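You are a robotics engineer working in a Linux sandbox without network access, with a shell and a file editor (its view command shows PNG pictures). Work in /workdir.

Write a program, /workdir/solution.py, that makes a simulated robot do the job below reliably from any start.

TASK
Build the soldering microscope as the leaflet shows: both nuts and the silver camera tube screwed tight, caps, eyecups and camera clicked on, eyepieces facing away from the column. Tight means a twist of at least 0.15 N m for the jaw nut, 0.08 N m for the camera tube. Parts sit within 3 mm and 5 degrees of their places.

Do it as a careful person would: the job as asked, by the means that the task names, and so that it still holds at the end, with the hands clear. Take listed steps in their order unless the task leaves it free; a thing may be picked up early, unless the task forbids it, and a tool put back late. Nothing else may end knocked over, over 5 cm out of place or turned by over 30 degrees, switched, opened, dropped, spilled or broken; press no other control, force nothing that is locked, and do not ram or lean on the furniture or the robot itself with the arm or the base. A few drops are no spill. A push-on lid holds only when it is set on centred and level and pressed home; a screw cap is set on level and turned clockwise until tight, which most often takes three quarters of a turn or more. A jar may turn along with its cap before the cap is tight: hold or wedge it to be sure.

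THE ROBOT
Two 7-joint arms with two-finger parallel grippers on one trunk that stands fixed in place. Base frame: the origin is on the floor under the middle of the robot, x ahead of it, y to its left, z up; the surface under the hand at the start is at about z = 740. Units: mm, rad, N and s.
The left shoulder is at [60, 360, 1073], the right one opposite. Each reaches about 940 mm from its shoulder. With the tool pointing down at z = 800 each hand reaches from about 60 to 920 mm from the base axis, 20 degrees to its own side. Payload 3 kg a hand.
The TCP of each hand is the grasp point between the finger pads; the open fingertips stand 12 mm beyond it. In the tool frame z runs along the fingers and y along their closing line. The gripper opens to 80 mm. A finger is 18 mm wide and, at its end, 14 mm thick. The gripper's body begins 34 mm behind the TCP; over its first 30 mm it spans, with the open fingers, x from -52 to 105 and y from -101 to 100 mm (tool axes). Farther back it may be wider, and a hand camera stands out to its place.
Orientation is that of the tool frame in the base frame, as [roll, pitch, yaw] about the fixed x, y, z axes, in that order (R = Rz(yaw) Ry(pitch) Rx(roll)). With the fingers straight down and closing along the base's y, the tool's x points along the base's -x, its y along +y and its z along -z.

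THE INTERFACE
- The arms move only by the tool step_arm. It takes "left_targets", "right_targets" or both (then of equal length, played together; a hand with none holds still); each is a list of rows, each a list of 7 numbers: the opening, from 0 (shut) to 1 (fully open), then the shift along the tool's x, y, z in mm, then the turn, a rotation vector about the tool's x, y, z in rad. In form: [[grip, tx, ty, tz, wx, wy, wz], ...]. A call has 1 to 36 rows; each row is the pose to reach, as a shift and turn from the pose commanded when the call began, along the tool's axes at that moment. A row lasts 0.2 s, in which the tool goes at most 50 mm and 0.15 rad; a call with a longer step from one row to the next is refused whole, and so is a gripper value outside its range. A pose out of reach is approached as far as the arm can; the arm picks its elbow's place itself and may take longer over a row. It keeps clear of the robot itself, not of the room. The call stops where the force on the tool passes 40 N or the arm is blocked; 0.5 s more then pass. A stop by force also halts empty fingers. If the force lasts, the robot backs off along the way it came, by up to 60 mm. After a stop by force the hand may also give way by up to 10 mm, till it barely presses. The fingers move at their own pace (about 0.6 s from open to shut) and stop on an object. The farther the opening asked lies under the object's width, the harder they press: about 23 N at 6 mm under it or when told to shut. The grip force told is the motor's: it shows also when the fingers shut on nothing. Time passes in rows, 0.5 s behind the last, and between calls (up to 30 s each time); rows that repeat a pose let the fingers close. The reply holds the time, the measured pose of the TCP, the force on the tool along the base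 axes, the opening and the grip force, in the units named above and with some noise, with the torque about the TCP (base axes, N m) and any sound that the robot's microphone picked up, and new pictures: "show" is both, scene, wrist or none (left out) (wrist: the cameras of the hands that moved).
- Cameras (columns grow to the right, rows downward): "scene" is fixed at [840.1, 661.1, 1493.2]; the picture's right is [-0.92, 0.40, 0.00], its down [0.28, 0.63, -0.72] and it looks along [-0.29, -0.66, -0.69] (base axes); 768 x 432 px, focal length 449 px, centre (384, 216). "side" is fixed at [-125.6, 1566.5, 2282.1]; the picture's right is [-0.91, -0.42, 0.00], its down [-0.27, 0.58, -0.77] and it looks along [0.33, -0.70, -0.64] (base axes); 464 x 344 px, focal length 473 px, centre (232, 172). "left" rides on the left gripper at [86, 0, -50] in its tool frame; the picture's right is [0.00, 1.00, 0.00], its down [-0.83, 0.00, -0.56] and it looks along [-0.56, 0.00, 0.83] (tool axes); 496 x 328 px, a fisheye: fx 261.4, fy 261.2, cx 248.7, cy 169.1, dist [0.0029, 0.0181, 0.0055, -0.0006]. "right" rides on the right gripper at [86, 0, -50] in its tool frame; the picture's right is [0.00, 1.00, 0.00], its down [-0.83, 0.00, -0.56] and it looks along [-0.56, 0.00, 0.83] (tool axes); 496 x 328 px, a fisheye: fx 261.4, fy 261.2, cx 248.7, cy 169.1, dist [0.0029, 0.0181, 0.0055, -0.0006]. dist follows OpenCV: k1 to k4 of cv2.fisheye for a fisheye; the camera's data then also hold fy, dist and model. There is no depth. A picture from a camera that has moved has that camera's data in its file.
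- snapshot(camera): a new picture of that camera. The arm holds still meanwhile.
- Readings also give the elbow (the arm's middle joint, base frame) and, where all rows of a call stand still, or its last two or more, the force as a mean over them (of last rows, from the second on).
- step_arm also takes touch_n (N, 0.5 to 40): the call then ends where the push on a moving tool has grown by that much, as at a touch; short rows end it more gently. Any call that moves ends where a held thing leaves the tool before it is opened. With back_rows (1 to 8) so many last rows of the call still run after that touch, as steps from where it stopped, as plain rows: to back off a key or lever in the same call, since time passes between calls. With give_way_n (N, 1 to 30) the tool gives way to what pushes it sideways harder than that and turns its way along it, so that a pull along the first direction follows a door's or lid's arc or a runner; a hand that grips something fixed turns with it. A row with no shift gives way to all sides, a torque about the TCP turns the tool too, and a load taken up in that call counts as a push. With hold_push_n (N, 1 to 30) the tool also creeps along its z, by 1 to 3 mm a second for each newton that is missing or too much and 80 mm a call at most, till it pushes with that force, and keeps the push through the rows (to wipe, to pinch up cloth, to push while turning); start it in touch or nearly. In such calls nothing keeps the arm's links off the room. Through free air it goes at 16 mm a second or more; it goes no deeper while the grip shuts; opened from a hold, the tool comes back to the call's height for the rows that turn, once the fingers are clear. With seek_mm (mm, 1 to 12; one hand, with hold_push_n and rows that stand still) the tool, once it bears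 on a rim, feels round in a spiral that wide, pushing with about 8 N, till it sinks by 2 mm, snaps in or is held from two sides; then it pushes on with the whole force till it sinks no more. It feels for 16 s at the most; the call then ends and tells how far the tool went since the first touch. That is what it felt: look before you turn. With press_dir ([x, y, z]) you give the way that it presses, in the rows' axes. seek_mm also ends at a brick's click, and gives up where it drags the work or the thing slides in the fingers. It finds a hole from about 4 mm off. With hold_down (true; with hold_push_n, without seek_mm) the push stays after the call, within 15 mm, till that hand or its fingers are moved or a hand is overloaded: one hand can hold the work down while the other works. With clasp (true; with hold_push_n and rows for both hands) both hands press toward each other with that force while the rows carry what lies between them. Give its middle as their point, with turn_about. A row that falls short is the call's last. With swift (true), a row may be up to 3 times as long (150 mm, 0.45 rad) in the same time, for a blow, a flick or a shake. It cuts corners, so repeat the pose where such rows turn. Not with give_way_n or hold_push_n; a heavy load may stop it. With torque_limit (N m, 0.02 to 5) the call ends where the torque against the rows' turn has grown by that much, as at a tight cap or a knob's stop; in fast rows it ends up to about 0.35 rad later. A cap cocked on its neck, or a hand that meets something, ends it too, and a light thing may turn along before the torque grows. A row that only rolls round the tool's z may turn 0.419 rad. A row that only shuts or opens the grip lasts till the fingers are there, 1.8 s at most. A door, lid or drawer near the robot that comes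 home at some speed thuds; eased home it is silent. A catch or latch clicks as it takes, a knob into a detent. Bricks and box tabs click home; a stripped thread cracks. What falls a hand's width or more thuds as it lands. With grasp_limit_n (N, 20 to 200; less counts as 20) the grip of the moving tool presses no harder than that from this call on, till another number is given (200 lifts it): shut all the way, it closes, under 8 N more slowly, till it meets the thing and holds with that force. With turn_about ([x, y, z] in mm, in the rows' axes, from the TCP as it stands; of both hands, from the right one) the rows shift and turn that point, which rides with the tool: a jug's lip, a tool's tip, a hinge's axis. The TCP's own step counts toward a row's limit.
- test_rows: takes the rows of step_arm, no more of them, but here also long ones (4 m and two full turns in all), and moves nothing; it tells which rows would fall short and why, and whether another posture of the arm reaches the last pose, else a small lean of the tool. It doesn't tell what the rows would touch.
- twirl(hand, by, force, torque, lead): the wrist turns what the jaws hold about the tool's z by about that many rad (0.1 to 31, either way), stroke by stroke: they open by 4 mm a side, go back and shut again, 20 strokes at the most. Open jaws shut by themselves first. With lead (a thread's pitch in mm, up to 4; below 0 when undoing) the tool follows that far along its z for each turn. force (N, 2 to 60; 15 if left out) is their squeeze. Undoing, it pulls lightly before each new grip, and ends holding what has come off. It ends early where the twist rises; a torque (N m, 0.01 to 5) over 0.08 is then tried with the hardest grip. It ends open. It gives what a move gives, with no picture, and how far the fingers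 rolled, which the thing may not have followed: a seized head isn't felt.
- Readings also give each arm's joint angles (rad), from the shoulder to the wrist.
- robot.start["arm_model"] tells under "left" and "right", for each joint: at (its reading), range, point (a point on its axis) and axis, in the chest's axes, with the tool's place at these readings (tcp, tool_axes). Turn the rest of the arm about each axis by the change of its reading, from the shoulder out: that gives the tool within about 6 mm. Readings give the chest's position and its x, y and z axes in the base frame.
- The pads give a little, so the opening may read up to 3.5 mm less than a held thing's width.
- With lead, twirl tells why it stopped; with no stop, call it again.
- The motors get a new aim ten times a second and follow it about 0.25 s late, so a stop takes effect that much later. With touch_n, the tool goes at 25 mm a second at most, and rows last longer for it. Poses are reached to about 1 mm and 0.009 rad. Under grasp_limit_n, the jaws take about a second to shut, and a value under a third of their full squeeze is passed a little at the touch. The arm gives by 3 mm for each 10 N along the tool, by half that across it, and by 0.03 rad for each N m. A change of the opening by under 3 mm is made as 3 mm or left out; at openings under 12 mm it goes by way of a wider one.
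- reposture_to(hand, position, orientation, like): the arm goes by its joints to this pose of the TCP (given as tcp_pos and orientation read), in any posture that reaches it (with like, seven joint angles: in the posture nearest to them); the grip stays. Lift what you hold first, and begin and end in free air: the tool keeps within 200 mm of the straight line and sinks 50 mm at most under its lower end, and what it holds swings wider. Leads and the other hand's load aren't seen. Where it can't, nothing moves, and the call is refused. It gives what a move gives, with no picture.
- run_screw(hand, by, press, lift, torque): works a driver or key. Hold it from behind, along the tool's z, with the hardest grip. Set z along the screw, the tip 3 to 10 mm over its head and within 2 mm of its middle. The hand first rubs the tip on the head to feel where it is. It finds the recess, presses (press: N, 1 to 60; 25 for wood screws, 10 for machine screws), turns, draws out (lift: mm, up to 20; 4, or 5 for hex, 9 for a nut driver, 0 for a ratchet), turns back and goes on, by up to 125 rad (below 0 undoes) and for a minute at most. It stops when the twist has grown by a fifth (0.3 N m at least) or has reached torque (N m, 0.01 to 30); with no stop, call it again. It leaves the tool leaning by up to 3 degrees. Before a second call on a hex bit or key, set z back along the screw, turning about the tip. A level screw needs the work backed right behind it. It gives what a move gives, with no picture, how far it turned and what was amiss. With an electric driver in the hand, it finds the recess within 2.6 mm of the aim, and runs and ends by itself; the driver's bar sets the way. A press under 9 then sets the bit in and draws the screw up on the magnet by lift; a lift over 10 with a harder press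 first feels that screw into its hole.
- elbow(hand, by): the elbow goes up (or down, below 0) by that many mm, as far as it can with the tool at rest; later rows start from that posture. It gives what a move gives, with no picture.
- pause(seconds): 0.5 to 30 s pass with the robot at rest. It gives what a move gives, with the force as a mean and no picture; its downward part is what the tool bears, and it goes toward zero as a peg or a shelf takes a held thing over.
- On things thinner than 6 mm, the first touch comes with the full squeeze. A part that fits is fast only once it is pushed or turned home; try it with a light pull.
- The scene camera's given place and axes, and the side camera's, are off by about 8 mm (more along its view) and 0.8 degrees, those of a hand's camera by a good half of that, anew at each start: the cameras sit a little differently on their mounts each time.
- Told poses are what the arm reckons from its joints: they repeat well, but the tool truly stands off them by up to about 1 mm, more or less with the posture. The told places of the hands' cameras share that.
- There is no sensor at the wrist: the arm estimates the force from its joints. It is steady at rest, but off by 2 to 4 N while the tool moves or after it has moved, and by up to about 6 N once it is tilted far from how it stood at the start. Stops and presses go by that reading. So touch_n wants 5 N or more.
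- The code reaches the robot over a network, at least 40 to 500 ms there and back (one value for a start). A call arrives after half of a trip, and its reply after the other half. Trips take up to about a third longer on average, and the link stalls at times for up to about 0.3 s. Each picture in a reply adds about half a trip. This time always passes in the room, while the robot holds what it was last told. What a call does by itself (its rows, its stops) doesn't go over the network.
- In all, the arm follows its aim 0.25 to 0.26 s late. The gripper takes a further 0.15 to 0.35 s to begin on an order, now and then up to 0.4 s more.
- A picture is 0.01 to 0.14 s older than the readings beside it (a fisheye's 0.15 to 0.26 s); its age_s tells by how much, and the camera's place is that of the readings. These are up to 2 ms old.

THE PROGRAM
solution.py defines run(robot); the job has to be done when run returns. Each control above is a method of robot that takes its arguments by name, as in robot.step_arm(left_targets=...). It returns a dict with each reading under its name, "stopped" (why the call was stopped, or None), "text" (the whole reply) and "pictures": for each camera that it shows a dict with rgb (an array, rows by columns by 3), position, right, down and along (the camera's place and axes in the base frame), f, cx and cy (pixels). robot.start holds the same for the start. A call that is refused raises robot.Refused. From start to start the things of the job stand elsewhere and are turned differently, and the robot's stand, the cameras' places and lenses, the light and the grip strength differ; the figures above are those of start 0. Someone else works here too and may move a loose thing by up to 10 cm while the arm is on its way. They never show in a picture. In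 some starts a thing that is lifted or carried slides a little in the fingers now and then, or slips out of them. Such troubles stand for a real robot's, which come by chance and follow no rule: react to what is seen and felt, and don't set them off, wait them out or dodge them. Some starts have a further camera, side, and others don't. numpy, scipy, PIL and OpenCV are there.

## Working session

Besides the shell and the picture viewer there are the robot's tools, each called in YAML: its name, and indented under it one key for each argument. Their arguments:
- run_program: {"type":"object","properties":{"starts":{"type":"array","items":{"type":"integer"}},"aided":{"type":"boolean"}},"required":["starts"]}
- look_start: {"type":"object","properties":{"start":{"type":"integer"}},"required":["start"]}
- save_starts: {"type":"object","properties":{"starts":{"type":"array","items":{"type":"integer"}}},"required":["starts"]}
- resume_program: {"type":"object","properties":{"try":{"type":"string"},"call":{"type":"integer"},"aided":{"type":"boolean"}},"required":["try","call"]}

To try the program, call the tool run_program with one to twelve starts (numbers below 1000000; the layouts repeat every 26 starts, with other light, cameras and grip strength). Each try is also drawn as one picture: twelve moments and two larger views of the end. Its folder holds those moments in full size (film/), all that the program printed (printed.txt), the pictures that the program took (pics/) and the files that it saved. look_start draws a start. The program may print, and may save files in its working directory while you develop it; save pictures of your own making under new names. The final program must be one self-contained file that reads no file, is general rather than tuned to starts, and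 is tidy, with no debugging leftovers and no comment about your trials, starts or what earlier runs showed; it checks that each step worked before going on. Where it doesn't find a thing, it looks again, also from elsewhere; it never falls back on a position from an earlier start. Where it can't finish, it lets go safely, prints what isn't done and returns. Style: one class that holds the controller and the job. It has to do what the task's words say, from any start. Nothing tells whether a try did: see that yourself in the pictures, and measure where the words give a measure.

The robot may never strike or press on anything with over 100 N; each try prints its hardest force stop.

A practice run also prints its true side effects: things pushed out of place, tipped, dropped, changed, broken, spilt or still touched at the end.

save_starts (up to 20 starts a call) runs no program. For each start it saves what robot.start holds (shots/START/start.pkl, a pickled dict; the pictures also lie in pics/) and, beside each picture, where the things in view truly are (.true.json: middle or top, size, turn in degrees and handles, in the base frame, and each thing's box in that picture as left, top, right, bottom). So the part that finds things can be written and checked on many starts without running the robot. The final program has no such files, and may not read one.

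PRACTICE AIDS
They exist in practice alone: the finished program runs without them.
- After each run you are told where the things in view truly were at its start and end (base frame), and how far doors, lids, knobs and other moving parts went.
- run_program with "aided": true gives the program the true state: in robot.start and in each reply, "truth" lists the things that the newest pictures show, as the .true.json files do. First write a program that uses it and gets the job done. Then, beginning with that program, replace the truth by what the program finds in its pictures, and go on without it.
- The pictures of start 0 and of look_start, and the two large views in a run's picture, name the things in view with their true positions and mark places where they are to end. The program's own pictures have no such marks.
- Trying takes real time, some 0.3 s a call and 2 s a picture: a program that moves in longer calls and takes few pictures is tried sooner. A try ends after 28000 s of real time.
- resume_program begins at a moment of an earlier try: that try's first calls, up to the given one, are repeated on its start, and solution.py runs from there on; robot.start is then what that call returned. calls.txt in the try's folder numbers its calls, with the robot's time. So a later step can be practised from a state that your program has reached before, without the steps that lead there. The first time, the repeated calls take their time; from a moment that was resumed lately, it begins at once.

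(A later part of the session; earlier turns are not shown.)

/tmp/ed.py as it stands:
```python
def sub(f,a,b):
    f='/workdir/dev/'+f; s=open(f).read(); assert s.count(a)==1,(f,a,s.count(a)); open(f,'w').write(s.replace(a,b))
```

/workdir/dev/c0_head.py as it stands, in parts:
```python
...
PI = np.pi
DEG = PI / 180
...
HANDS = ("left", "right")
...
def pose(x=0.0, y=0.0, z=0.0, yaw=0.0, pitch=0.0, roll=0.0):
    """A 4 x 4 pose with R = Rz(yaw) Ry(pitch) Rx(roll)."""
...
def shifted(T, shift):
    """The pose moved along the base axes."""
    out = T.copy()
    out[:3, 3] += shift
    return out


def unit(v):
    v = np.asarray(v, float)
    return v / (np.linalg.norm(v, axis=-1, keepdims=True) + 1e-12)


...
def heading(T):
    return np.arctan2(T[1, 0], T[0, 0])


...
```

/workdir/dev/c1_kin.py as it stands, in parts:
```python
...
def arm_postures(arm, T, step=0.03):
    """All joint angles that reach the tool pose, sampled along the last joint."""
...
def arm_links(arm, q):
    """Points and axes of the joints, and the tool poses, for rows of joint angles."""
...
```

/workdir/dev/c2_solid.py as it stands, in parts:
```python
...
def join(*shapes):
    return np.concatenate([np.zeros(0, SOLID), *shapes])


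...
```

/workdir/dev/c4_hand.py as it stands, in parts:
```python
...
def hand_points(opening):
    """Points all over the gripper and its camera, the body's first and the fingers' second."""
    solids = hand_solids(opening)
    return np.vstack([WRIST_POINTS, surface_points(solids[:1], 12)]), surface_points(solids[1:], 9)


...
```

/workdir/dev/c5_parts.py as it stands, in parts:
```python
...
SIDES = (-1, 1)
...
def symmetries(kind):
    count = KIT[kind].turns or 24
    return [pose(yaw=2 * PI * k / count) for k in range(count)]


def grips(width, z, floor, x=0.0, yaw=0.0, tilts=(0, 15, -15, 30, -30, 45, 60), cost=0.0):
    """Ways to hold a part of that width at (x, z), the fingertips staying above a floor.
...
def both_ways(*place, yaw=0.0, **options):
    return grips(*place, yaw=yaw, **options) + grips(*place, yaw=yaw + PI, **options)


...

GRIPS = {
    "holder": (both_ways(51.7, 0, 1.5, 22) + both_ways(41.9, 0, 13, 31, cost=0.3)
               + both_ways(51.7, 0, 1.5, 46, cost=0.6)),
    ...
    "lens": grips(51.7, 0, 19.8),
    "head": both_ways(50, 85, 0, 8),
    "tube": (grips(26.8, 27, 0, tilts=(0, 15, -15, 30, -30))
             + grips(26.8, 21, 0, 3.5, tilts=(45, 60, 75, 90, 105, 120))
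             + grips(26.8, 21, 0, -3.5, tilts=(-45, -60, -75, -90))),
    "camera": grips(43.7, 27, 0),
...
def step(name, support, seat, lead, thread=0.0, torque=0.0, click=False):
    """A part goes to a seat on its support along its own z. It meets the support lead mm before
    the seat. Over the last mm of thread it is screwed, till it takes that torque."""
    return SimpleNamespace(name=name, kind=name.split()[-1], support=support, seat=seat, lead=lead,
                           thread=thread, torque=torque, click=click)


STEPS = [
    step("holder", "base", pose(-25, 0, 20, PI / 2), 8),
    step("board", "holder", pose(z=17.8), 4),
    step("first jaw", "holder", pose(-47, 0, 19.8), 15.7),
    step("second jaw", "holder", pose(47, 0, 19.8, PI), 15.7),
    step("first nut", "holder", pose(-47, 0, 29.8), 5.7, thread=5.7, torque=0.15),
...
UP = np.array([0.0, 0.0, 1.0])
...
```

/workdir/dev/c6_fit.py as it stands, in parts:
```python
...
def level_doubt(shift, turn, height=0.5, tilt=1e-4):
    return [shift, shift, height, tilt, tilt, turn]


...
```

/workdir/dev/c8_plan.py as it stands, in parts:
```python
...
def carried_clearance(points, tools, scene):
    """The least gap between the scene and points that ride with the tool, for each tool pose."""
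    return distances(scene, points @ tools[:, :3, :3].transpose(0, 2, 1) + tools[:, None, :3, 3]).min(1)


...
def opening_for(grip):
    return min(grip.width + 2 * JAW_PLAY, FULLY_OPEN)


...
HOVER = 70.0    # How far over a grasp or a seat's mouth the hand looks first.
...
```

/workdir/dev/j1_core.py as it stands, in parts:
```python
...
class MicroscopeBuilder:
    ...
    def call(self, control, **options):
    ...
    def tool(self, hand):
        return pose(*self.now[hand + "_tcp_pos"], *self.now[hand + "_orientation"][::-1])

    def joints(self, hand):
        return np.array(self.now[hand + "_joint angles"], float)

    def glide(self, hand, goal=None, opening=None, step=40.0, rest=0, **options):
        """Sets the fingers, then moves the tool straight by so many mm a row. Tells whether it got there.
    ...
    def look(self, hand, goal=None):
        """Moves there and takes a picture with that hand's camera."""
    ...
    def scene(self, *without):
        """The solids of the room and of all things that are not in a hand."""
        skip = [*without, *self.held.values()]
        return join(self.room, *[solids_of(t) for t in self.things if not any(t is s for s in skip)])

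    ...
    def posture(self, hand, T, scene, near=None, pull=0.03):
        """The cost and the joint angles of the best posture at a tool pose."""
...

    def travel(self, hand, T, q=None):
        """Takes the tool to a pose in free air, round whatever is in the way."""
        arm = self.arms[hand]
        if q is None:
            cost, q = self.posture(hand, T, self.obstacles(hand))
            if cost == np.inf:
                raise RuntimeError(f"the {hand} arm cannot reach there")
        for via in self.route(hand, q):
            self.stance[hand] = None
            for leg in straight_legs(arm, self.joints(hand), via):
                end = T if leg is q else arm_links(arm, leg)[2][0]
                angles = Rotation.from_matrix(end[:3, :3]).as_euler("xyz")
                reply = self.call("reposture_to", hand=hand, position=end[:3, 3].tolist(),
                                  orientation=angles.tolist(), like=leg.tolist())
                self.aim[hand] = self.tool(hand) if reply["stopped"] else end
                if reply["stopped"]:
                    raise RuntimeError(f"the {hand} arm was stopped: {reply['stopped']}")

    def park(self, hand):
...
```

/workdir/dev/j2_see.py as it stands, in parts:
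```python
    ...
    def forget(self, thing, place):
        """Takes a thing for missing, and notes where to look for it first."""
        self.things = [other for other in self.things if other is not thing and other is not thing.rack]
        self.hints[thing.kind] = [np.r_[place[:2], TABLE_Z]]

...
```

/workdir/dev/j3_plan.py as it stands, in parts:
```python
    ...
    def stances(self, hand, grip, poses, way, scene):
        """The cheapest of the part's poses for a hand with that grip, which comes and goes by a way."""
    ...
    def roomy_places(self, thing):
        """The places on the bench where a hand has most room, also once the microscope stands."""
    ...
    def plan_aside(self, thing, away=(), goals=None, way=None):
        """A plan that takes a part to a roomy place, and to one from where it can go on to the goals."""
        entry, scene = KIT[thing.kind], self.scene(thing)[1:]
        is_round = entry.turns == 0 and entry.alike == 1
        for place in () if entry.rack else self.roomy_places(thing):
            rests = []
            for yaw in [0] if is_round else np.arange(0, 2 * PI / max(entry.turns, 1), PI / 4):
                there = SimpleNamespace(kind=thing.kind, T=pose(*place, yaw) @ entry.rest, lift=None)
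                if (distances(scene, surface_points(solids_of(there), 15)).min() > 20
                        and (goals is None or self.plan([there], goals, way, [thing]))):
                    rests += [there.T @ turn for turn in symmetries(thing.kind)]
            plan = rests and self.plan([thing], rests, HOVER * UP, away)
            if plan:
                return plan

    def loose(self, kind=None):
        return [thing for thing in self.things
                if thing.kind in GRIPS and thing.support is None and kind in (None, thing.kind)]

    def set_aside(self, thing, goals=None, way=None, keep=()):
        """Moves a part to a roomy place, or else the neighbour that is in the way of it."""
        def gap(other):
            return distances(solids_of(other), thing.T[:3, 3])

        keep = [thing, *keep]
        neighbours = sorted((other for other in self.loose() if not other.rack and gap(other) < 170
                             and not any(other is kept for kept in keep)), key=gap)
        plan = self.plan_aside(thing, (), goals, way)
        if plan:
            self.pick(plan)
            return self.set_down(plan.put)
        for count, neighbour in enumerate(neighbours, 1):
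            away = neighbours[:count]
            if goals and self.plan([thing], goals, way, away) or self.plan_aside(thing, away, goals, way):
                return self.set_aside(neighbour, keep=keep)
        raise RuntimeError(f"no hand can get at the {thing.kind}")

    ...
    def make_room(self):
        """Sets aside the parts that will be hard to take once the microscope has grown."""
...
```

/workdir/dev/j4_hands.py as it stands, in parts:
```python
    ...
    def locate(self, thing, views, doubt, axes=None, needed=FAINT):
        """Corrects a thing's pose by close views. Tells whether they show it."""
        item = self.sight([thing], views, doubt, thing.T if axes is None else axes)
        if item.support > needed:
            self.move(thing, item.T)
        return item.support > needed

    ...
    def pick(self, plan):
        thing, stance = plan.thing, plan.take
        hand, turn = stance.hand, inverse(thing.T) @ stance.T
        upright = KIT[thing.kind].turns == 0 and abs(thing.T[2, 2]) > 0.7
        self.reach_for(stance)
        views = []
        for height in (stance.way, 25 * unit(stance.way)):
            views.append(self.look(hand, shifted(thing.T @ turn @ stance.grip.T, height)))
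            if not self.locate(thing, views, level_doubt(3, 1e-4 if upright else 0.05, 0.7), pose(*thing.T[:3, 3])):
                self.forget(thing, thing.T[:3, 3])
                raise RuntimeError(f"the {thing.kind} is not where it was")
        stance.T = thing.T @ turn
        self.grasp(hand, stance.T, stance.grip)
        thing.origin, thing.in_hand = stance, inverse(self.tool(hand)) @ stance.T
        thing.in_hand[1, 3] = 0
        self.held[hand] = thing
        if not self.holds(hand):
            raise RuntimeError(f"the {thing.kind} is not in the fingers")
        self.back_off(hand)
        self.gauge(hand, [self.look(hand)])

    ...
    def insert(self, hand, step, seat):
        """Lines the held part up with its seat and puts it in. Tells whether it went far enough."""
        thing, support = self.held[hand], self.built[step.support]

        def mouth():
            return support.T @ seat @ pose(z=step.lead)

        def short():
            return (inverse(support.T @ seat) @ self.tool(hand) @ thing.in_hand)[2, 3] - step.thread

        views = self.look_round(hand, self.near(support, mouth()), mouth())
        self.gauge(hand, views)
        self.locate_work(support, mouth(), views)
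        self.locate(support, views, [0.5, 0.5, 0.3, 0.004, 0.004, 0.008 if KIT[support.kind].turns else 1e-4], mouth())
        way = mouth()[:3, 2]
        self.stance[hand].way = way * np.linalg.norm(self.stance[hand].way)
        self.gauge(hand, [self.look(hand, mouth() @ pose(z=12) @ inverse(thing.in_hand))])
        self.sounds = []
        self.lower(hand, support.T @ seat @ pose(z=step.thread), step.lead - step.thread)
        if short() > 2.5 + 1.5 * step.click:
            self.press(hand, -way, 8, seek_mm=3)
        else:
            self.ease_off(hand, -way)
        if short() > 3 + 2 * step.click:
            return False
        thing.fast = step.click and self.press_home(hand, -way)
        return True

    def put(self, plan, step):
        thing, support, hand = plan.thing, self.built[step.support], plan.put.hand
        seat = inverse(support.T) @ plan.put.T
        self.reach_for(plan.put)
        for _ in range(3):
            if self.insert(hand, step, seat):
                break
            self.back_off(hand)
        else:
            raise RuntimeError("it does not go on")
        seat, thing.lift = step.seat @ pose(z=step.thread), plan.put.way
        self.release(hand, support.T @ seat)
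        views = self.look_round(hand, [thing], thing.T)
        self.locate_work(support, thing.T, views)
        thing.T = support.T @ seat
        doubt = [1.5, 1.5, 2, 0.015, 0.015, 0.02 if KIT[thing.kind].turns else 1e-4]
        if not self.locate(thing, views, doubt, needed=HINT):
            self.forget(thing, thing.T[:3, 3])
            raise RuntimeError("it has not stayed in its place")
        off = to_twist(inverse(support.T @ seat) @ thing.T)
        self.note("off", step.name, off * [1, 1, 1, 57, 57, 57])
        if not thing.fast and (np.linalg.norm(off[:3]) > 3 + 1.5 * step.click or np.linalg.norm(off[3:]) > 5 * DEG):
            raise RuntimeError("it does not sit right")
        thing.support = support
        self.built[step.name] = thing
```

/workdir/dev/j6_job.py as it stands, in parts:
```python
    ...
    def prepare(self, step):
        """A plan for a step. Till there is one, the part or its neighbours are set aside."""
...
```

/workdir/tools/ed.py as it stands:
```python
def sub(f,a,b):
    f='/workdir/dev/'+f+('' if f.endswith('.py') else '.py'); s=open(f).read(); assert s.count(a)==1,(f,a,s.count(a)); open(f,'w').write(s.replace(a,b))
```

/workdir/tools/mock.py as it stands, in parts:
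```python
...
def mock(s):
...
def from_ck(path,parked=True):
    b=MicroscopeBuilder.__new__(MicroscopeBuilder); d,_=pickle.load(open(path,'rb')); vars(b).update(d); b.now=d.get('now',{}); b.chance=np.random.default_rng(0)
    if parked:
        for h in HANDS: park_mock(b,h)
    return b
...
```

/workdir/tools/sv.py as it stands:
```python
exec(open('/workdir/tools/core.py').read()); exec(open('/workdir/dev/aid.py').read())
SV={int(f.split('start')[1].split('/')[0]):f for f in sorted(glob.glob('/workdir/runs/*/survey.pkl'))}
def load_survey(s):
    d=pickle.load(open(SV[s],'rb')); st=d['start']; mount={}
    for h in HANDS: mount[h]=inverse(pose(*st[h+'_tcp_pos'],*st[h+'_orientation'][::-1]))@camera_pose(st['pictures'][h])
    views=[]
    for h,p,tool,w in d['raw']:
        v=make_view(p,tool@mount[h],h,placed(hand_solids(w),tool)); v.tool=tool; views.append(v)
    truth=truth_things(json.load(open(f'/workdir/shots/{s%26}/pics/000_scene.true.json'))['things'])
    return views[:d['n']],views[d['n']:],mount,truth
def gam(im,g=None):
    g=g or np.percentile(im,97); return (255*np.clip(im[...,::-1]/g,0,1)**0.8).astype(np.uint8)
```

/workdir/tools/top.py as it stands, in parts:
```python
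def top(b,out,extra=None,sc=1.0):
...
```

```bash
cd /workdir; cat dev/c0_head.py dev/c6_fit.py dev/c7_search.py
```

```text
"""Builds the soldering microscope with two arms, guided by the hand cameras."""

from itertools import product
from types import SimpleNamespace

import cv2
import numpy as np
from scipy import ndimage
from scipy.sparse import csgraph
from scipy.spatial.transform import Rotation
from scipy.stats import qmc

PI = np.pi
DEG = PI / 180
TABLE_Z = 740.0
HANDS = ("left", "right")


# ---------------------------------------------------------------- poses

def pose(x=0.0, y=0.0, z=0.0, yaw=0.0, pitch=0.0, roll=0.0):
    """A 4 x 4 pose with R = Rz(yaw) Ry(pitch) Rx(roll)."""
    cy, sy, cp, sp = np.cos(yaw), np.sin(yaw), np.cos(pitch), np.sin(pitch)
    cr, sr = np.cos(roll), np.sin(roll)
    return np.array([[cy * cp, cy * sp * sr - sy * cr, cy * sp * cr + sy * sr, x],
                     [sy * cp, sy * sp * sr + cy * cr, sy * sp * cr - cy * sr, y],
                     [-sp, cp * sr, cp * cr, z],
                     [0.0, 0.0, 0.0, 1.0]])


def inverse(T):
    out = np.eye(4)
    out[:3, :3] = T[:3, :3].T
    out[:3, 3] = -T[:3, :3].T @ T[:3, 3]
    return out


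def rigid(T):
    """The nearest pose with square unit axes."""
    u, _, vt = np.linalg.svd(T[:3, :3])
    out = np.array(T, float)
    out[:3, :3] = u @ vt
    return out


def frame(axes, origin):
    return rigid(np.vstack([np.c_[np.transpose(axes), origin], [0, 0, 0, 1]]))


def apply(T, points):
    return np.asarray(points, float) @ T[:3, :3].T + T[:3, 3]


def from_twist(twist):
    """The pose for a shift and a rotation vector."""
    T = np.eye(4)
    T[:3, :3] = Rotation.from_rotvec(twist[3:]).as_matrix()
    T[:3, 3] = twist[:3]
    return T


def to_twist(T):
    return np.r_[T[:3, 3], Rotation.from_matrix(T[:3, :3]).as_rotvec()]


def shifted(T, shift):
    """The pose moved along the base axes."""
    out = T.copy()
    out[:3, 3] += shift
    return out


def unit(v):
    v = np.asarray(v, float)
    return v / (np.linalg.norm(v, axis=-1, keepdims=True) + 1e-12)


def dot(a, b):
    return (a * b).sum(-1)


def wrap(angle, period=2 * PI):
    return (angle + period / 2) % period - period / 2


def heading(T):
    return np.arctan2(T[1, 0], T[0, 0])


def angle_between(a, b):
    return np.arccos(np.clip(dot(unit(a), unit(b)), -1, 1))


TOOL_DOWN = pose(pitch=PI)



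# ---------------------------------------------------------------- fitting shapes to pictures

VIEW_DOUBT = np.array([0.2, 0.2, 0.2, 0.0006, 0.0006, 0.0006])
MOUNT_DOUBT = np.array([6.0, 6.0, 6.0, 0.012, 0.012, 0.012])
TRIAL_MOVES = np.vstack([np.zeros(6), qmc.Halton(6, seed=0).random(1000) * 4 - 2])


def guess(shape, T, doubt, axes=None):
    """A shape at a pose, with the doubt of each shift and turn along some axes (else level ones)."""
    return SimpleNamespace(shape=shape, T=T, start=T, doubt=np.array(doubt, float), move=np.zeros(6),
                           axes=pose(*T[:3, 3]) if axes is None else axes, support=0.0, seen=0.0)


def level_doubt(shift, turn, height=0.5, tilt=1e-4):
    return [shift, shift, height, tilt, tilt, turn]


def twist_slopes(axes, points, slope):
    """How the misses change with a small shift and turn of the points along some axes."""
    local = slope @ axes[:3, :3]
    return np.c_[local, np.cross(apply(inverse(axes), points), local)]


def set_move(item, move):
    item.move = move
    item.T = rigid(item.axes @ from_twist(move) @ inverse(item.axes) @ item.start)


def sightings(item, views, scene, reach):
    """The item's edge points in each view that shows it, searched so many pixels to each side."""
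    found = []
    for k, view in enumerate(views):
        solids = placed(item.shape, item.T)
        centres = solids["T"][:, :3, 3]
        margin = np.linalg.norm(solids["half"], axis=1) / np.linalg.norm(centres - view.T[:3, 3], axis=1)
        if in_picture(view, project(view, centres), -margin[:, None] * view.focal[0]).any():
            edges = visible_edges(view, solids, scene)
            if len(edges.points) >= 5:
                find_edges(view, edges, reach)
                found.append((k, edges, apply(inverse(item.T), edges.points)))
    return found


def coarse_fit(item, views, scene):
    """Tries moves all over the item's range of doubt, improves the best few and keeps the best."""
    radius = np.linalg.norm(apply(inverse(item.axes) @ item.T, item.shape["T"][:, :3, 3]), axis=1).max() + 15
    span = np.linalg.norm(item.doubt[:3]) + radius * np.linalg.norm(item.doubt[3:])
    nearest = min(np.linalg.norm(view.T[:3, 3] - item.axes[:3, 3]) for view in views)
    reach = int(np.clip(2 * span * views[0].focal[0] / nearest, 4, 26))
    rows = [np.c_[twist_slopes(item.axes, e.points, edge_slopes(views[k], e, e.points)) * item.doubt,
                  e.trust, e.offset, e.strength ** 2 / (e.strength ** 2 + 1)]
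            for k, e, _ in sightings(item, views, scene, reach)]
    if not rows:
        return
    rows = np.vstack(rows).astype(np.float32)
    rows = rows[::1 + len(rows) // 450]
    slopes, trust, (offsets, clear) = rows[:, :6], rows[:, 6], np.split(rows[:, 7:], 2, 1)

    def judge(moves, width):
        misses = offsets - (moves.astype(np.float32) @ slopes.T)[..., None]
        agreement = clear / (1 + (misses / width) ** 2)
        return agreement.max(2) @ trust * (1 - 0.008 * dot(moves, moves)), misses, agreement

    moves = TRIAL_MOVES[np.r_[0, np.argsort(-judge(TRIAL_MOVES, 1 + reach / 10)[0])[:20]]]
    for width in np.geomspace(1 + reach / 8, 1, 9):
        _, misses, agreement = judge(moves, width)
        best = agreement.argmax(2)[..., None]
        weights = np.take_along_axis(agreement, best, 2) ** 2 * trust[:, None] / width ** 2
        pull = (weights * np.take_along_axis(misses, best, 2))[..., 0] @ slopes - moves
        moves = moves + np.linalg.solve(slopes.T @ (weights * slopes) + np.eye(6), pull[..., None])[..., 0]
    set_move(item, moves[judge(moves, 1.0)[0].argmax()] * item.doubt)


def fine_fit(items, views, scene, widths=(2.0, 0.9), calibrate=False):
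    """Moves the items till their edges lie on those in the views, and notes how well they do.

    Each view may be a little off. When calibrating, so may each camera's mount: these errors
    are returned.
    """
    doubt = np.concatenate([np.tile(MOUNT_DOUBT if calibrate else VIEW_DOUBT, 2),
                            np.tile(VIEW_DOUBT, len(views)), *[item.doubt for item in items]])
    state = np.zeros((2 + len(views) + len(items), 6))
    state[2 + len(views):] = [item.move for item in items]
    moved = [SimpleNamespace(**vars(view)) for view in views]
    for width in widths:
        seen = [sightings(item, moved, join(scene, *[placed(o.shape, o.T) for o in items if o is not item]),
                          int(2 * width + 1)) for item in items]
        for _ in range(4):
            normal, pull = np.diag(doubt ** -2), -state.ravel() / doubt ** 2
            for i, item in enumerate(items):
                total, item.seen = 0.0, 0.0
                for k, edges, own in seen[i]:
                    points = apply(item.T, own)
                    miss, weight = match_edges(moved[k], edges, points, width)
                    slope = edge_slopes(moved[k], edges, points)
                    by_camera = -twist_slopes(moved[k].T, points, slope)
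                    J = np.c_[by_camera, by_camera, twist_slopes(item.axes, points, slope)]
                    blocks = np.array([HANDS.index(views[k].hand), 2 + k, 2 + len(views) + i])
                    at = (6 * blocks[:, None] + np.arange(6)).ravel()
                    normal[np.ix_(at, at)] += J.T @ (J * weight[:, None]) / width ** 2
                    pull[at] += J.T @ (weight * miss) / width ** 2
                    total, item.seen = total + weight.sum(), item.seen + edges.trust.sum()
                item.support = total / (item.seen + 3)
            spread_left = np.linalg.inv(normal)
            state += (spread_left @ pull).reshape(-1, 6)
            for k, view in enumerate(views):
                moved[k].T = view.T @ from_twist(state[HANDS.index(view.hand)] + state[2 + k])
            for i, item in enumerate(items, 2 + len(views)):
                set_move(item, state[i].copy())
                item.error = np.sqrt(np.diag(spread_left)[6 * i:6 * i + 6])
    return dict(zip(HANDS, state[:2]))


def fit(shape, T, doubt, views, scene, axes=None):
    item = guess(shape, T, doubt, axes)
    coarse_fit(item, views, scene)
    fine_fit([item], views, scene)
    return item


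def information(view, solids, others, axes):
    """How firmly a view would fix the shifts and turns of the solids along some axes."""
    edges = visible_edges(view, solids, others, 6.0)
    J = twist_slopes(axes, edges.points, edge_slopes(view, edges, edges.points))
    return J.T @ (J * edges.trust[:, None]) * 20 / (edges.trust.sum() + 20)


# ---------------------------------------------------------------- searching the bench

# The share of a shape's edges that has to show: to be worth a closer look, to count as seen where
# it is expected, and to count as found.
HINT, FAINT, CLEAR = 0.17, 0.25, 0.38

SEARCH_ORDER = (("column", "head", "arm", "holder", "board"),
                ("sleeve", "eyepiece", "ring", "camera", "lens", "cup", "cap", "nut"), ("jaw", "tube"))


def bench_grid(bounds, cell):
    x, y = np.meshgrid(np.arange(*bounds[:2], cell), np.arange(*bounds[2:], cell), indexing="ij")
    return np.stack([x, y, np.full(x.shape, TABLE_Z)], -1).astype(np.float32)


def search_image(view):
    """The picture's logarithm, with a fourth layer that is 1 where the hand is not in the way."""
    if not hasattr(view, "layers"):
        rows, columns = view.image.shape[:2]
        pixels = np.stack(np.meshgrid(np.arange(2, columns, 4), np.arange(2, rows, 4)), -1)
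        free = cast(view.blockers, view.T[:3, 3], pixel_rays(view, pixels.reshape(-1, 2)))[1] < 0
        free = ndimage.binary_erosion(free.reshape(pixels.shape[:2]), iterations=3, border_value=1)
        view.layers = np.dstack([cv2.GaussianBlur(np.log(view.image + 25), (0, 0), 0.9),
                                 cv2.resize(free.astype(np.float32), (columns, rows))])
    return view.layers


def edge_map(views, grid):
    """Over a level grid, the edges that the views agree on: complex numbers at twice their angle."""
    total, count = np.zeros(grid.shape[:2], np.complex64), np.zeros(grid.shape[:2], np.float32)
    for view in views:
        near = np.linalg.norm(grid[..., :2] - view.T[:2, 3], axis=-1) < 1.3 * (view.T[2, 3] - TABLE_Z)
        if near.any():
            part = np.ix_(near.any(1), near.any(0))
            pixels = project(view, grid[part])
            flat = sample(search_image(view), pixels)
            seen = near[part] & in_picture(view, pixels, 5) & (flat[..., 3] > 0.9)
            slope = cv2.Sobel(flat, -1, 0, 1)[..., :3] + 1j * cv2.Sobel(flat, -1, 1, 0)[..., :3]
            total[part] += seen * (slope ** 2).sum(-1) / ((abs(slope) ** 2).sum(-1) + 0.35)
            count[part] += seen
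    return total / (count + 0.7)


def outline(shape):
    """The level edges that a shape on the bench shows from all round: points, angles and weights."""
    found = []
    for bearing in np.arange(0.3, 2 * PI, PI / 3):
        camera = pose(0, 0, TABLE_Z, bearing, -0.5) @ pose(z=470, roll=PI)
        blank = {"rgb": np.zeros((500, 500, 3)), "f": 330, "cx": 250, "cy": 250}
        found.append(visible_edges(make_view(blank, camera), placed(shape, pose(z=TABLE_Z)), BENCH, 2.0))
    points, tangents, trust = (np.concatenate([getattr(e, name) for e in found])
                               for name in ("points", "tangents", "trust"))
    heights = np.round((points[:, 2] - TABLE_Z) / 4).astype(int).clip(0)
    trust = trust * (abs(tangents[:, 2]) < 0.6) * (heights < 55)
    shares = np.bincount(heights, trust) / trust.sum()
    keep = (trust > 0) & np.isin(heights, np.argsort(-shares)[:6]) & (shares[heights] > 0.03)
    normals = np.arctan2(tangents[:, 1], tangents[:, 0]) + PI / 2
    return points[keep, :2], 4 * heights[keep], normals[keep], trust[keep] / trust[keep].sum()


def likely_poses(shape, turns, views, bounds, maps, count, scene):
    """The free places on the bench where the edges in the views look most like the shape's."""
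    points, heights, normals, weights = outline(shape)
    middle = (points.min(0) + points.max(0)) / 2
    radius = np.linalg.norm(points - middle, axis=1).max()
    cell = 2.5 if radius < 50 else 5.0
    grid, half = bench_grid(bounds, cell), int(radius / cell) + 2
    for height in set(heights):
        if (height, cell) not in maps:
            maps[height, cell] = edge_map(views, grid + np.float32([0, 0, height]))
    steps = int(np.ceil(2 * PI / turns * radius / (1.6 * cell))) if turns else 1
    best, best_yaw = np.zeros(grid.shape[:2]), np.zeros(grid.shape[:2])
    for yaw in np.arange(steps) * 2 * PI / max(turns, 1) / steps:
        cells = np.round((points - middle) @ pose(yaw=yaw)[:2, :2].T / cell).astype(int) + half
        score = 0
        for height in set(heights):
            kernel, level = np.zeros((2 * half + 1,) * 2, np.complex64), heights == height
            np.add.at(kernel, tuple(cells[level].T), weights[level] * np.exp(2j * (normals[level] + yaw)))
            for part in (np.real, np.imag):
                score = score + cv2.filter2D(part(maps[height, cell]), -1, part(kernel),
                                             borderType=cv2.BORDER_CONSTANT)
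        best_yaw[score > best], best = yaw, np.maximum(best, score)
    best *= distances(scene, grid + [0, 0, 8]) > 6
    peaks = np.argwhere((best == ndimage.maximum_filter(best, int(radius / cell) + 3)) & (best > 0.08))
    peaks = sorted(map(tuple, peaks), key=lambda peak: -best[peak])[:count]
    return [pose(*grid[peak], best_yaw[peak]) @ pose(*-middle) for peak in peaks if best[peak] > 0.35 * best.max()]


def best_views(views, point, count):
    """The views that have a point nearest and in sight."""
    def remoteness(view):
        pixel = project(view, point)[None]
        hidden = not in_picture(view, pixel[0], 10) or sample(search_image(view), pixel)[0, 3] < 0.5
        return np.linalg.norm(point - view.T[:3, 3]) + 1000 * hidden
    return sorted(views, key=remoteness)[:count]


def bench_corner(views):
    """The pose of the bench's near right corner, from the two long straight edges that meet there."""
    grid = bench_grid((120, 1000, -850, 500), 2.5)
    edges = edge_map(views, grid)
    lines = []
    for yaw in np.arange(-10, 10.1, 0.5) * DEG:
        spot = np.round(apply(pose(yaw=-yaw), grid)[..., :2] / 2.5).astype(int) + 600
        along = np.real(edges * np.exp(-2j * yaw))
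        near = np.bincount(spot[..., 0].ravel(), (along * (grid[..., 0] < 600)).ravel())
        ahead = (spot[..., 0] > near.argmax()) & (grid[..., 1] < -440)
        right = np.bincount(spot[..., 1].ravel(), (-along * ahead).ravel())
        near, right = (ndimage.gaussian_filter1d(sums, 1.0) for sums in (near, right))
        lines.append((near.max() + right.max(), yaw, near.argmax(), right.argmax()))
    _, yaw, x, y = max(lines)
    return pose(yaw=yaw) @ pose(2.5 * (x - 600), 2.5 * (y - 600), TABLE_Z)
```

```bash
cd /workdir; cat tools/ed.py tools/mock.py tools/plan.py tools/top.py tools/build.sh; cat runs/028_start18/printed.txt; ls runs | tail -20; du -sh runs; df -h . | tail -1
```

```text
def sub(f,a,b):
    f='/workdir/dev/'+f+('' if f.endswith('.py') else '.py'); s=open(f).read(); assert s.count(a)==1,(f,a,s.count(a)); open(f,'w').write(s.replace(a,b))
exec(open('/workdir/tools/sv.py').read())
exec(compile(''.join(open(f).read() for f in sorted(glob.glob('/workdir/dev/j[0-9]_*.py'))),'jobs','exec'))
MicroscopeBuilder.note=lambda *a:None
def mock(s):
    f=f'/tmp/mock{s}.pkl'
    if s not in SV:
        return from_ck(sorted(f for k in (s,s+26,s+52,s+78) for f in glob.glob(f'/workdir/runs/*_start{k}/ck_holder.pkl')+glob.glob(f'/workdir/runs/*_start{k}/ck_make_room.pkl'))[-1])
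    d=pickle.load(open(SV[s],'rb')); b=MicroscopeBuilder(SimpleNamespace(start=d['start'],Refused=KeyError))
    if os.path.exists(f):
        b.things,b.built,b.room,b.bounds,b.mount,b.hints=pickle.load(open(f,'rb'))
    else:
        V,C,m,tr=load_survey(s); b.overview=lambda stray=0:list(V)
        def lf(h,*a):
            k=[i for i,v in enumerate(C) if v.hand==h]
            if not k: return []
            v=C.pop(k[0]); v.T=v.tool@b.mount[h]; return [v]
        b.look_from=lf
        t0=time.time(); b.survey(); print('survey',s,round(time.time()-t0),{k:np.round(b.hints[k])[:,:2].tolist() if b.hints[k] else [] for k in KIT if b.missing(k)})
        for t in b.things:
            ts=[u for u in tr if u.kind==t.kind]
            if ts:
                u=min(ts,key=lambda u:np.linalg.norm(u.T[:3,3]-t.T[:3,3])); e=np.linalg.norm(u.T[:2,3]-t.T[:2,3]); n=KIT[t.kind].turns if t.kind in KIT else 0
                a=wrap(heading(t.T)-heading(u.T),2*PI/n)/DEG if n else 0
                if e>2.5 or abs(a)>3: print('   off',t.kind,round(e,1),round(a))
        for u in tr:
            if u.kind in KIT and b.missing(u.kind) and all(np.linalg.norm(u.T[:2,3]-t.T[:2,3])>15 for t in b.things): b.add(u.kind,u.T)
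        if b.missing('tube'):
            it=max(b.candidates('tube',V,b.bounds,{}),key=lambda i:i.support-1*(s==4 and i.T[0,3]<845)); b.add('tube',it.T@KIT['tube'].rest)
        pickle.dump((b.things,b.built,b.room,b.bounds,b.mount,b.hints),open(f,'wb'))
    for h in HANDS: park_mock(b,h)
    return b
def from_ck(path,parked=True):
    b=MicroscopeBuilder.__new__(MicroscopeBuilder); d,_=pickle.load(open(path,'rb')); vars(b).update(d); b.now=d.get('now',{}); b.chance=np.random.default_rng(0)
    if parked:
        for h in HANDS: park_mock(b,h)
    return b
def park_mock(b,h):
    T=parking_pose(b.arms[h]); b.now[h+'_joint angles']=b.arms[h].at; b.now[h+'_joint angles']=b.posture(h,T,BENCH)[1]; b.now[h+'_grip_width']=50
    b.now[h+'_tcp_pos']=T[:3,3]; b.now[h+'_orientation']=Rotation.from_matrix(T[:3,:3]).as_euler('xyz')
exec(open('/workdir/tools/mock.py').read())
for s in map(int,sys.argv[1:]):
    b=mock(s); t0=time.time(); out=[]
    def pick(p): b.last=p
    def set_down(st): out.append(f'ASIDE({b.last.thing.kind} {b.last.take.hand[0]}{b.last.take.grip.tilt/DEG:.0f} {b.last.cost:.1f}>{st.T[0,3]:.0f},{st.T[1,3]:.0f})'); b.last.thing.T=st.T
    b.pick,b.set_down,b.account_for_parts=pick,set_down,lambda:None
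    try:
        for st in STEPS:
            if st.kind in ("holder", "column", "arm", "head"): b.make_room(); out.append('|')
            p=b.prepare(st); t=p.thing; t.T=b.built[st.support].T@st.seat; g=p.take.grip
            if p.cost>3: out.append(f'{st.kind}:{p.take.hand[0]}{g.tilt/DEG:.0f},{p.take.cost:.1f}+{p.put.cost:.1f}'+' skew'*(g.skew!=0))
            t.support=b.built[st.support]; b.built[st.name]=t
    except RuntimeError as e: out.append('FAIL '+str(e))
    print(s,round(time.time()-t0),' '.join(out),flush=True)
def top(b,out,extra=None,sc=1.0):
    im=np.full((int(800*sc),int(1250*sc),3),255,np.uint8)
    def px(p): return np.round(np.c_[650-p[:,1],1000-p[:,0]]*sc).astype(np.int32)
    S=b.scene()[1:]
    for s in S[np.argsort(tops(S))]:
        P=surface_points(s[None],max(6,s['half'].max()/6)); c=tuple(int(x) for x in np.clip(s['colour'][::-1]*140,0,255))
        H=cv2.convexHull(px(P)); cv2.fillConvexPoly(im,H,c); cv2.polylines(im,[H],True,(0,0,0))
    for t in b.things: cv2.putText(im,t.kind,tuple(px(t.T[None,:3,3])[0].tolist()),0,0.45,(0,0,255))
    if extra is not None:
        for p in px(extra): cv2.circle(im,tuple(p.tolist()),1,(255,0,255))
    cv2.imwrite(out,im)
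#!/bin/bash
# build.sh [extra files]: concatenates the pieces into solution.py
cd /workdir; cat dev/c[0-8]_*.py dev/j[0-9]_*.py "$@" > solution.py; python -m py_compile solution.py && wc -l solution.py
Stopped, as no hand can get at the jaw. Not done: second jaw, first nut, second nut, column, sleeve, arm, cap, ring, lens, head, tube, camera, first eyepiece, second eyepiece, first cup, second cup.
#49 SEARCH ['jaw', 'tube'] [609. 411.]; #58 SEARCH ['jaw', 'tube'] [844. 266.]; #66 SEARCH ['tube'] [871. -54.]; #137 slid jaw [-1 -1  3]; #154 TROUBLE no hand can get at the jaw; #154 TROUBLE no hand can get at the jaw; #154 TROUBLE no hand can get at the jaw; #154 TROUBLE no hand can get at the jaw; #154 TROUBLE no hand can get at the jaw; #154 TROUBLE no hand can get at the jaw
calls 156 clock 365.5 cpu 249
018_start0
019_start0
020_start0
021_start0
022_start0
023_start0
024_start0
025_start0
026_start0
027_start0
028_start10
028_start11
028_start12
028_start13
028_start14
028_start16
028_start17
028_start18
029_start10
030_start10
978M	runs
/dev/vda        252G  2.9G   79G   4% /
```

```bash
cd /workdir; export OMP_NUM_THREADS=1 OPENBLAS_NUM_THREADS=1; cat > /tmp/t.py <<'E'
exec(open('/workdir/tools/mock.py').read()); exec(open('/workdir/tools/top.py').read())
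b=from_ck('/workdir/runs/028_start18/ck_holder.pkl'); top(b,'/workdir/view/top18.png',sc=0.8)
for t in b.things: print(t.kind,t.T[:2,3].round(),round(heading(t.T)/DEG))
E
python /tmp/t.py
```

```text
base [700.  65.] -9
arm [741. 419.] -135
board [561. 247.] 66
tray [561. 247.] 66
column [739. 251.] 0
block [739. 251.] 0
holder [661. 284.] 92
head [ 854. -156.] 6
stand [ 854. -156.] 6
leaflet [ 943. -160.] 5
sleeve [907. 185.] 0
nut [619. -88.] 0
nut [524.  44.] 0
eyepiece [ 596. -163.] 0
cap [528. 432.] 43
ring [ 725. -136.] 0
lens [ 527. -403.] 0
eyepiece [ 747. -215.] 0
camera [ 662. -216.] 0
cup [527. -93.] 0
cup [ 674. -289.] 0
```

View /workdir/view/top18.png

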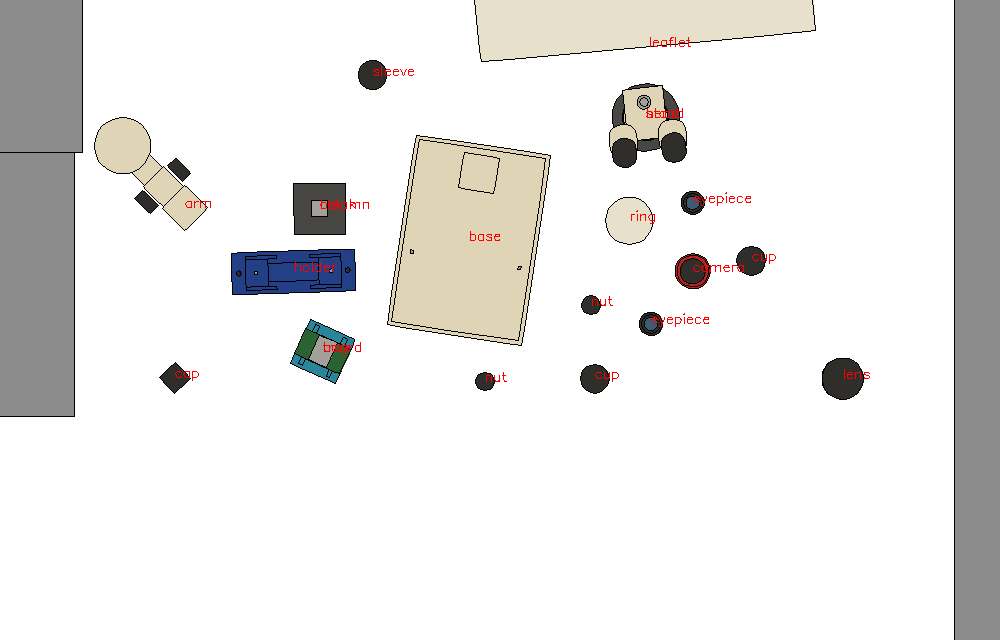

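```bash
cd /workdir; export OMP_NUM_THREADS=1 OPENBLAS_NUM_THREADS=1; cat > /tmp/e.py <<'E'
exec(open('tools/ed.py').read())
sub('j1_core','''    def travel(self, hand, T, q=None):''','''    def swing(self, hand, q, T, splits=3):
        """Moves an arm by its joints. With a load a long move may be refused, and is then halved."""
        angles = Rotation.from_matrix(T[:3, :3]).as_euler("xyz")
        try:
            reply = self.call("reposture_to", hand=hand, position=T[:3, 3].tolist(),
                              orientation=angles.tolist(), like=q.tolist())
        except RuntimeError:
            if not splits:
                return self.glide(hand, T)
            middle = (self.joints(hand) + q) / 2
            self.swing(hand, middle, arm_links(self.arms[hand], middle)[2][0], splits - 1)
            return self.swing(hand, q, T, splits - 1)
        self.aim[hand] = self.tool(hand) if reply["stopped"] else T
        if reply["stopped"]:
            raise RuntimeError(f"the {hand} arm was stopped: {reply['stopped']}")

    def travel(self, hand, T, q=None):''')
sub('j1_core','''                end = T if leg is q else arm_links(arm, leg)[2][0]
                angles = Rotation.from_matrix(end[:3, :3]).as_euler("xyz")
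                reply = self.call("reposture_to", hand=hand, position=end[:3, 3].tolist(),
                                  orientation=angles.tolist(), like=leg.tolist())
                self.aim[hand] = self.tool(hand) if reply["stopped"] else end
                if reply["stopped"]:
                    raise RuntimeError(f"the {hand} arm was stopped: {reply['stopped']}")
''','''                self.swing(hand, leg, T if leg is q else arm_links(arm, leg)[2][0])
''')
sub('c5_parts','"head": both_ways(50, 85, 0, 8),','"head": both_ways(54, 85, 0, 8),')
sub('j4_hands','''        if short() > 2.5 + 1.5 * step.click:
''','''        if short() > slack + 1.5 * step.click:
''')
sub('j4_hands','''        if short() > 3 + 2 * step.click:
''','''        if short() > slack + 0.5 + 2 * step.click:
''')
sub('j4_hands','''        thing, support = self.held[hand], self.built[step.support]

        def mouth():''','''        thing, support = self.held[hand], self.built[step.support]
        slack = np.clip(step.lead / 4, 2.5, 7)

        def mouth():''')
sub('j4_hands','''        if not thing.fast and (np.linalg.norm(off[:3]) > 3 + 1.5 * step.click or np.linalg.norm(off[3:]) > 5 * DEG):
            raise RuntimeError("it does not sit right")
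''','''        if not thing.fast and (np.linalg.norm(off[:3]) > 3 + 1.5 * step.click or np.linalg.norm(off[3:]) > 5 * DEG):
            raise RuntimeError("it does not sit right")
        thing.T = thing.T @ pose(z=-off[2])
''')
sub('j4_hands','''        views = []
        for height in (stance.way, 25 * unit(stance.way)):
            views.append(self.look(hand, shifted(thing.T @ turn @ stance.grip.T, height)))
            if not self.locate(thing, views, level_doubt(3, 1e-4 if upright else 0.05, 0.7), pose(*thing.T[:3, 3])):
                self.forget(thing, thing.T[:3, 3])
                raise RuntimeError(f"the {thing.kind} is not where it was")
        stance.T = thing.T @ turn
''','''        doubt, views = level_doubt(3, 1e-4 if upright else 0.05, 0.7), []
        for height in (stance.way, 25 * unit(stance.way)):
            views.append(self.look(hand, shifted(thing.T @ turn @ stance.grip.T, height)))
            place = thing.T[:3, 3]
            if not self.locate(thing, views[-1:], doubt, pose(*place)):
                self.forget(thing, place)
                raise RuntimeError(f"the {thing.kind} is not where it was")
        if np.linalg.norm(thing.T[:3, 3] - place) < 3:
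            self.locate(thing, views, doubt, pose(*place))
        stance.T = thing.T @ turn
''')
sub('j3_plan','''        for place in () if entry.rack else self.roomy_places(thing):
''','''        rest = np.eye(4) if entry.rack else entry.rest
        for place in self.roomy_places(thing) if thing.kind not in ("head", "board") else ():
''')
sub('j3_plan','pose(*place, yaw) @ entry.rest, lift=None)','pose(*place, yaw) @ rest, lift=None)')
sub('j3_plan','''        neighbours = sorted((other for other in self.loose() if not other.rack and gap(other) < 170
                             and not any(other is kept for kept in keep)), key=gap)
''','''        neighbours = sorted((other for other in self.loose() if other.kind not in ("head", "board")
                             and gap(other) < 170 and not any(other is kept for kept in keep)),
                            key=lambda other: (other.rack is not None, gap(other)))
''')
E
python /tmp/e.py; grep -n "head" runs/028_start13/trace.txt | tail -5; grep -A14 "pick head" runs/028_start13/trace.txt | head -30 | cut -c1-220
```

```text
1023:  cand head 759,-263:0.47/0.00 701,-172:0.04/0.00 853,-314:0.06/0.00
1024:* pick head [ 759.46 -262.6   744.14] right 0 [ 8.  0. 85.] 0.0 0.0 0.1
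1027:  [200] pick head sup 0.37 seen 423 move [-0.36 -0.1   0.6   0.   -0.    0.25] err [0.3  0.31 0.28]
1029:  [201] pick head sup 0.35 seen 977 move [-0.17  0.05  0.07 -0.   -0.   -0.09] err [0.25 0.26 0.24]
1032:* TROUBLE the head is not in the fingers
* pick head [ 759.77 -262.42  743.36] right 0 [ 8.  0. 85.] 0.0 0.0 0.0
  #611 repos r [] p=[ 767.1 -259.8  989.4] F=[-0.8  0.2  0.3] Tz=0.07 w=61.9 g=0.0 t=1356.0 
  #612 repos r [] p=[ 767.2 -259.1  898. ] F=[ 0.6 -1.6  0.9] Tz=-0.08 w=61.9 g=0.0 t=1357.5 
  #613 step_ r ['show'] p=[ 767.4 -259.2  898.2] F=[ 0.6 -1.6  1.2] Tz=-0.07 w=61.9 g=0.1 t=1358.9 
  [190] pick head sup 0.38 seen 427 move [-0.57 -0.19  1.22  0.   -0.   -0.03] err [0.3  0.31 0.28]
  #614 step_ r ['show'] p=[ 766.9 -259.6  854.7] F=[ 0.4 -1.  -0.2] Tz=-0.14 w=61.9 g=0.0 t=1360.9 
  [191] pick head sup 0.35 seen 983 move [-0.09  0.07  0.16  0.   -0.   -0.06] err [0.25 0.26 0.24]
  #615 step_ r ['touch_n'] p=[ 766.9 -259.6  829.4] F=[1.2 0.8 0.8] Tz=0.03 w=61.9 g=0.0 t=1363.2 
  #616 step_ r [] p=[ 766.9 -259.6  829.7] F=[1.6 0.3 1.2] Tz=-0.02 w=53.8 g=41.8 t=1364.8 
* TROUBLE the head is not in the fingers
  #617 step_ r [] p=[ 766.9 -259.6  829.7] F=[1.3 0.6 0.8] Tz=-0.02 w=59.9 g=0.0 t=1366.3 
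  #618 step_ r [] p=[ 766.5 -259.9  844.6] F=[ 1.1  1.7 -0.7] Tz=-0.07 w=59.9 g=0.0 t=1367.8 
  #619 step_ r [] p=[ 766.4 -259.9  898.1] F=[-1.9 -2.  -1.2] Tz=0.03 w=59.9 g=0.1 t=1369.0 
* SEARCH ['head'] [ 767. -260.]
  #620 repos r [] p=[ 734.5 -213.8  936.5] F=[-0.7  0.5  0.2] Tz=-0.22 w=59.9 g=0.0 t=1371.9 
  #621 step_ r ['show'] p=[ 734.4 -213.7  936.6] F=[-0.7  0.8  0.2] Tz=-0.24 w=59.9 g=0.0 t=1373.4 
  #622 repos r [] p=[ 673.6 -273.3  922.3] F=[ 0.2 -0.9 -1.3] Tz=0.02 w=59.9 g=0.0 t=1376.1 
  #623 step_ r ['show'] p=[ 673.7 -273.2  922.2] F=[ 0.2 -1.1 -1.3] Tz=0.02 w=59.9 g=0.1 t=1377.6 
  #624 repos r [] p=[ 748.9 -312.4  937.1] F=[-1.   0.5  1. ] Tz=-0.01 w=59.9 g=0.0 t=1380.4 
  #625 step_ r ['show'] p=[ 748.8 -312.6  937.1] F=[-1.   0.2  0.9] Tz=-0.02 w=59.9 g=0.1 t=1381.8 
  cand head 759,-263:0.47/0.00 701,-170:0.04/0.00
* pick head [ 759.48 -262.73  744.01] right 0 [ 8.  0. 85.] 0.0 0.0 0.1
  #626 repos r [] p=[ 767.2 -259.2  899. ] F=[-1.3 -1.3  0.9] Tz=-0.06 w=59.9 g=0.1 t=1386.2 
  #627 step_ r ['show'] p=[ 767.2 -259.4  899.1] F=[-1.2 -1.2  0.8] Tz=-0.06 w=59.9 g=0.1 t=1387.7 
  [192] pick head sup 0.38 seen 423 move [-0.19  0.12  0.48  0.   -0.    0.11] err [0.3  0.31 0.28]
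  #628 step_ r ['show'] p=[ 766.3 -260.1  854.7] F=[-0.6  0.9  0.7] Tz=0.02 w=59.9 g=0.1 t=1389.7 
  [193] pick head sup 0.35 seen 979 move [-0.28 -0.1   0.13  0.   -0.   -0.11] err [0.25 0.26 0.24]
  #629 step_ r ['touch_n'] p=[ 766.7 -259.8  829.8] F=[0.1 0.7 0.5] Tz=-0.08 w=59.9 g=0.1 t=1392.0 
  #630 step_ r [] p=[ 766.6 -259.8  829.8] F=[0.2 0.4 0.3] Tz=-0.1 w=53.8 g=42.3 t=1393.5 
* TROUBLE the head is not in the fingers
```

```bash
cd /workdir; export OMP_NUM_THREADS=1 OPENBLAS_NUM_THREADS=1; cat > tools/plan2.py <<'E'
exec(open('/workdir/tools/mock.py').read())
def dry(b,tag=''):
    t0=time.time(); out=[]
    def pick(p): b.last=p
    def set_down(st): out.append(f'ASIDE({b.last.thing.kind} {b.last.take.hand[0]}{b.last.take.grip.tilt/DEG:.0f} {b.last.cost:.1f}>{st.T[0,3]:.0f},{st.T[1,3]:.0f})'); b.last.thing.T=st.T
    b.pick,b.set_down,b.account_for_parts=pick,set_down,lambda:None
    try:
        for st in STEPS:
            if st.name in b.built: continue
            if st.kind in ("holder", "column", "arm", "head"): b.make_room(); out.append('|')
            p=b.prepare(st); t=p.thing; t.T=b.built[st.support].T@st.seat; g=p.take.grip
            if p.cost>3: out.append(f'{st.kind}:{p.take.hand[0]}{g.tilt/DEG:.0f},{p.take.cost:.1f}+{p.put.cost:.1f}'+' skew'*(g.skew!=0))
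            t.support=b.built[st.support]; b.built[st.name]=t
    except RuntimeError as e: out.append('FAIL '+str(e))
    print(tag,round(time.time()-t0),' '.join(out),flush=True)
if __name__=='__main__':
    for f in sys.argv[1:]: dry(from_ck(f),f)
E
python tools/plan2.py runs/028_start18/ck_second_jaw.pkl
```

```text
runs/028_start18/ck_second_jaw.pkl 158 ASIDE(column l0 0.1>582,365) jaw:l15,2.2+1.0 | sleeve:l70,3.8+3.0 | | FAIL no hand can get at the tube
```

```bash
cd /workdir; export OMP_NUM_THREADS=1 OPENBLAS_NUM_THREADS=1; cat > /tmp/e.py <<'E'
exec(open('tools/ed.py').read())
sub('c5_parts','''GRIPS = {
''','''def end_to_end(length):
    """Ways to hold a round part that lies on its side by its two ends."""
    return [SimpleNamespace(T=pose(4.5, 0, length / 2, pitch=-PI / 2) @ pose(yaw=side * PI / 2),
                            width=length, tilt=0.0, cost=1.5, skew=0.0) for side in SIDES]


GRIPS = {
''')
sub('c5_parts','''             + grips(26.8, 21, 0, -3.5, tilts=(-45, -60, -75, -90))),''','''             + grips(26.8, 21, 0, -3.5, tilts=(-45, -60, -75, -90)) + end_to_end(40.9)),''')
E
python /tmp/e.py; cat > /tmp/t.py <<'E'
exec(open('/workdir/tools/mock.py').read())
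print(end_to_end(40)[0].T.round(2))
b=from_ck('/workdir/runs/028_start18/ck_second_jaw.pkl')
t=b.loose('tube')[0]; print(t.T.round(2))
for away in ([],b.loose('head')):
  for g in GRIPS['tube']:
    for h in HANDS:
        s=b.stances(h,g,[t.T@k for k in symmetries('tube')],HOVER*UP,b.scene(t,*away))
        if s.cost<20: print(len(away),h,round(g.tilt/DEG),g.width,round(s.cost,1))
E
python /tmp/t.py; python tools/plan2.py runs/028_start18/ck_second_jaw.pkl
```

```text
[[ 0.   0.  -1.   4.5]
 [-1.   0.   0.   0. ]
 [ 0.   1.   0.  20. ]
 [ 0.   0.   0.   1. ]]
[[  0.     0.66   0.75 857.82]
 [ -0.     0.75  -0.66 -42.61]
 [ -1.    -0.     0.   753.19]
 [  0.     0.     0.     1.  ]]
runs/028_start18/ck_second_jaw.pkl 171 ASIDE(column l0 0.1>582,365) jaw:l15,2.2+1.0 | sleeve:l70,3.8+3.0 | | FAIL no hand can get at the tube
```

```bash
cd /workdir; export OMP_NUM_THREADS=1 OPENBLAS_NUM_THREADS=1; cat > /tmp/t.py <<'E'
exec(open('/workdir/tools/mock.py').read())
b=from_ck('/workdir/runs/028_start18/ck_second_jaw.pkl')
t=b.loose('tube')[0]
scene=b.scene(t,*b.loose('head'))
for g in GRIPS['tube']:
    for h in HANDS:
        for k in symmetries('tube'):
            tool=t.T@k@g.T
            if tool[2,2]>-.2: continue
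            n=len(arm_postures(b.arms[h],tool,0.1))
            if not n: continue
            body,fing=hand_points(opening_for(g)); path=np.array([shifted(tool,HOVER*UP*s) for s in (0,.2,1)])
            bg,fg=carried_clearance(body,path,scene).min(),carried_clearance(fing,path,scene).min()
            if fg>-4: print(h,round(g.tilt/DEG),g.width,tool[:3,2].round(2),n,'body',round(bg,1),'fing',round(fg,1),'post',b.posture(h,tool,scene)[0])
E
python /tmp/t.py
```

```text
right 0 40.9 [ 0.47  0.53 -0.71] 6 body -4.8 fing 1.3 post 3.2669673136424486
right 0 40.9 [ 0.57  0.65 -0.5 ] 15 body -7.9 fing 1.4 post inf
right 0 40.9 [ 0.64  0.73 -0.26] 8 body -24.7 fing 2.3 post inf
right 0 40.9 [ 0.33  0.38 -0.87] 4 body -4.1 fing 2.1 post 3.055664280305974
right 0 40.9 [ 0.47  0.53 -0.71] 11 body -27.5 fing 1.3 post 2.9953613714179497
right 0 40.9 [ 0.57  0.65 -0.5 ] 17 body -49.4 fing 1.4 post inf
right 0 40.9 [ 0.64  0.73 -0.26] 10 body -49.9 fing 2.3 post inf
```

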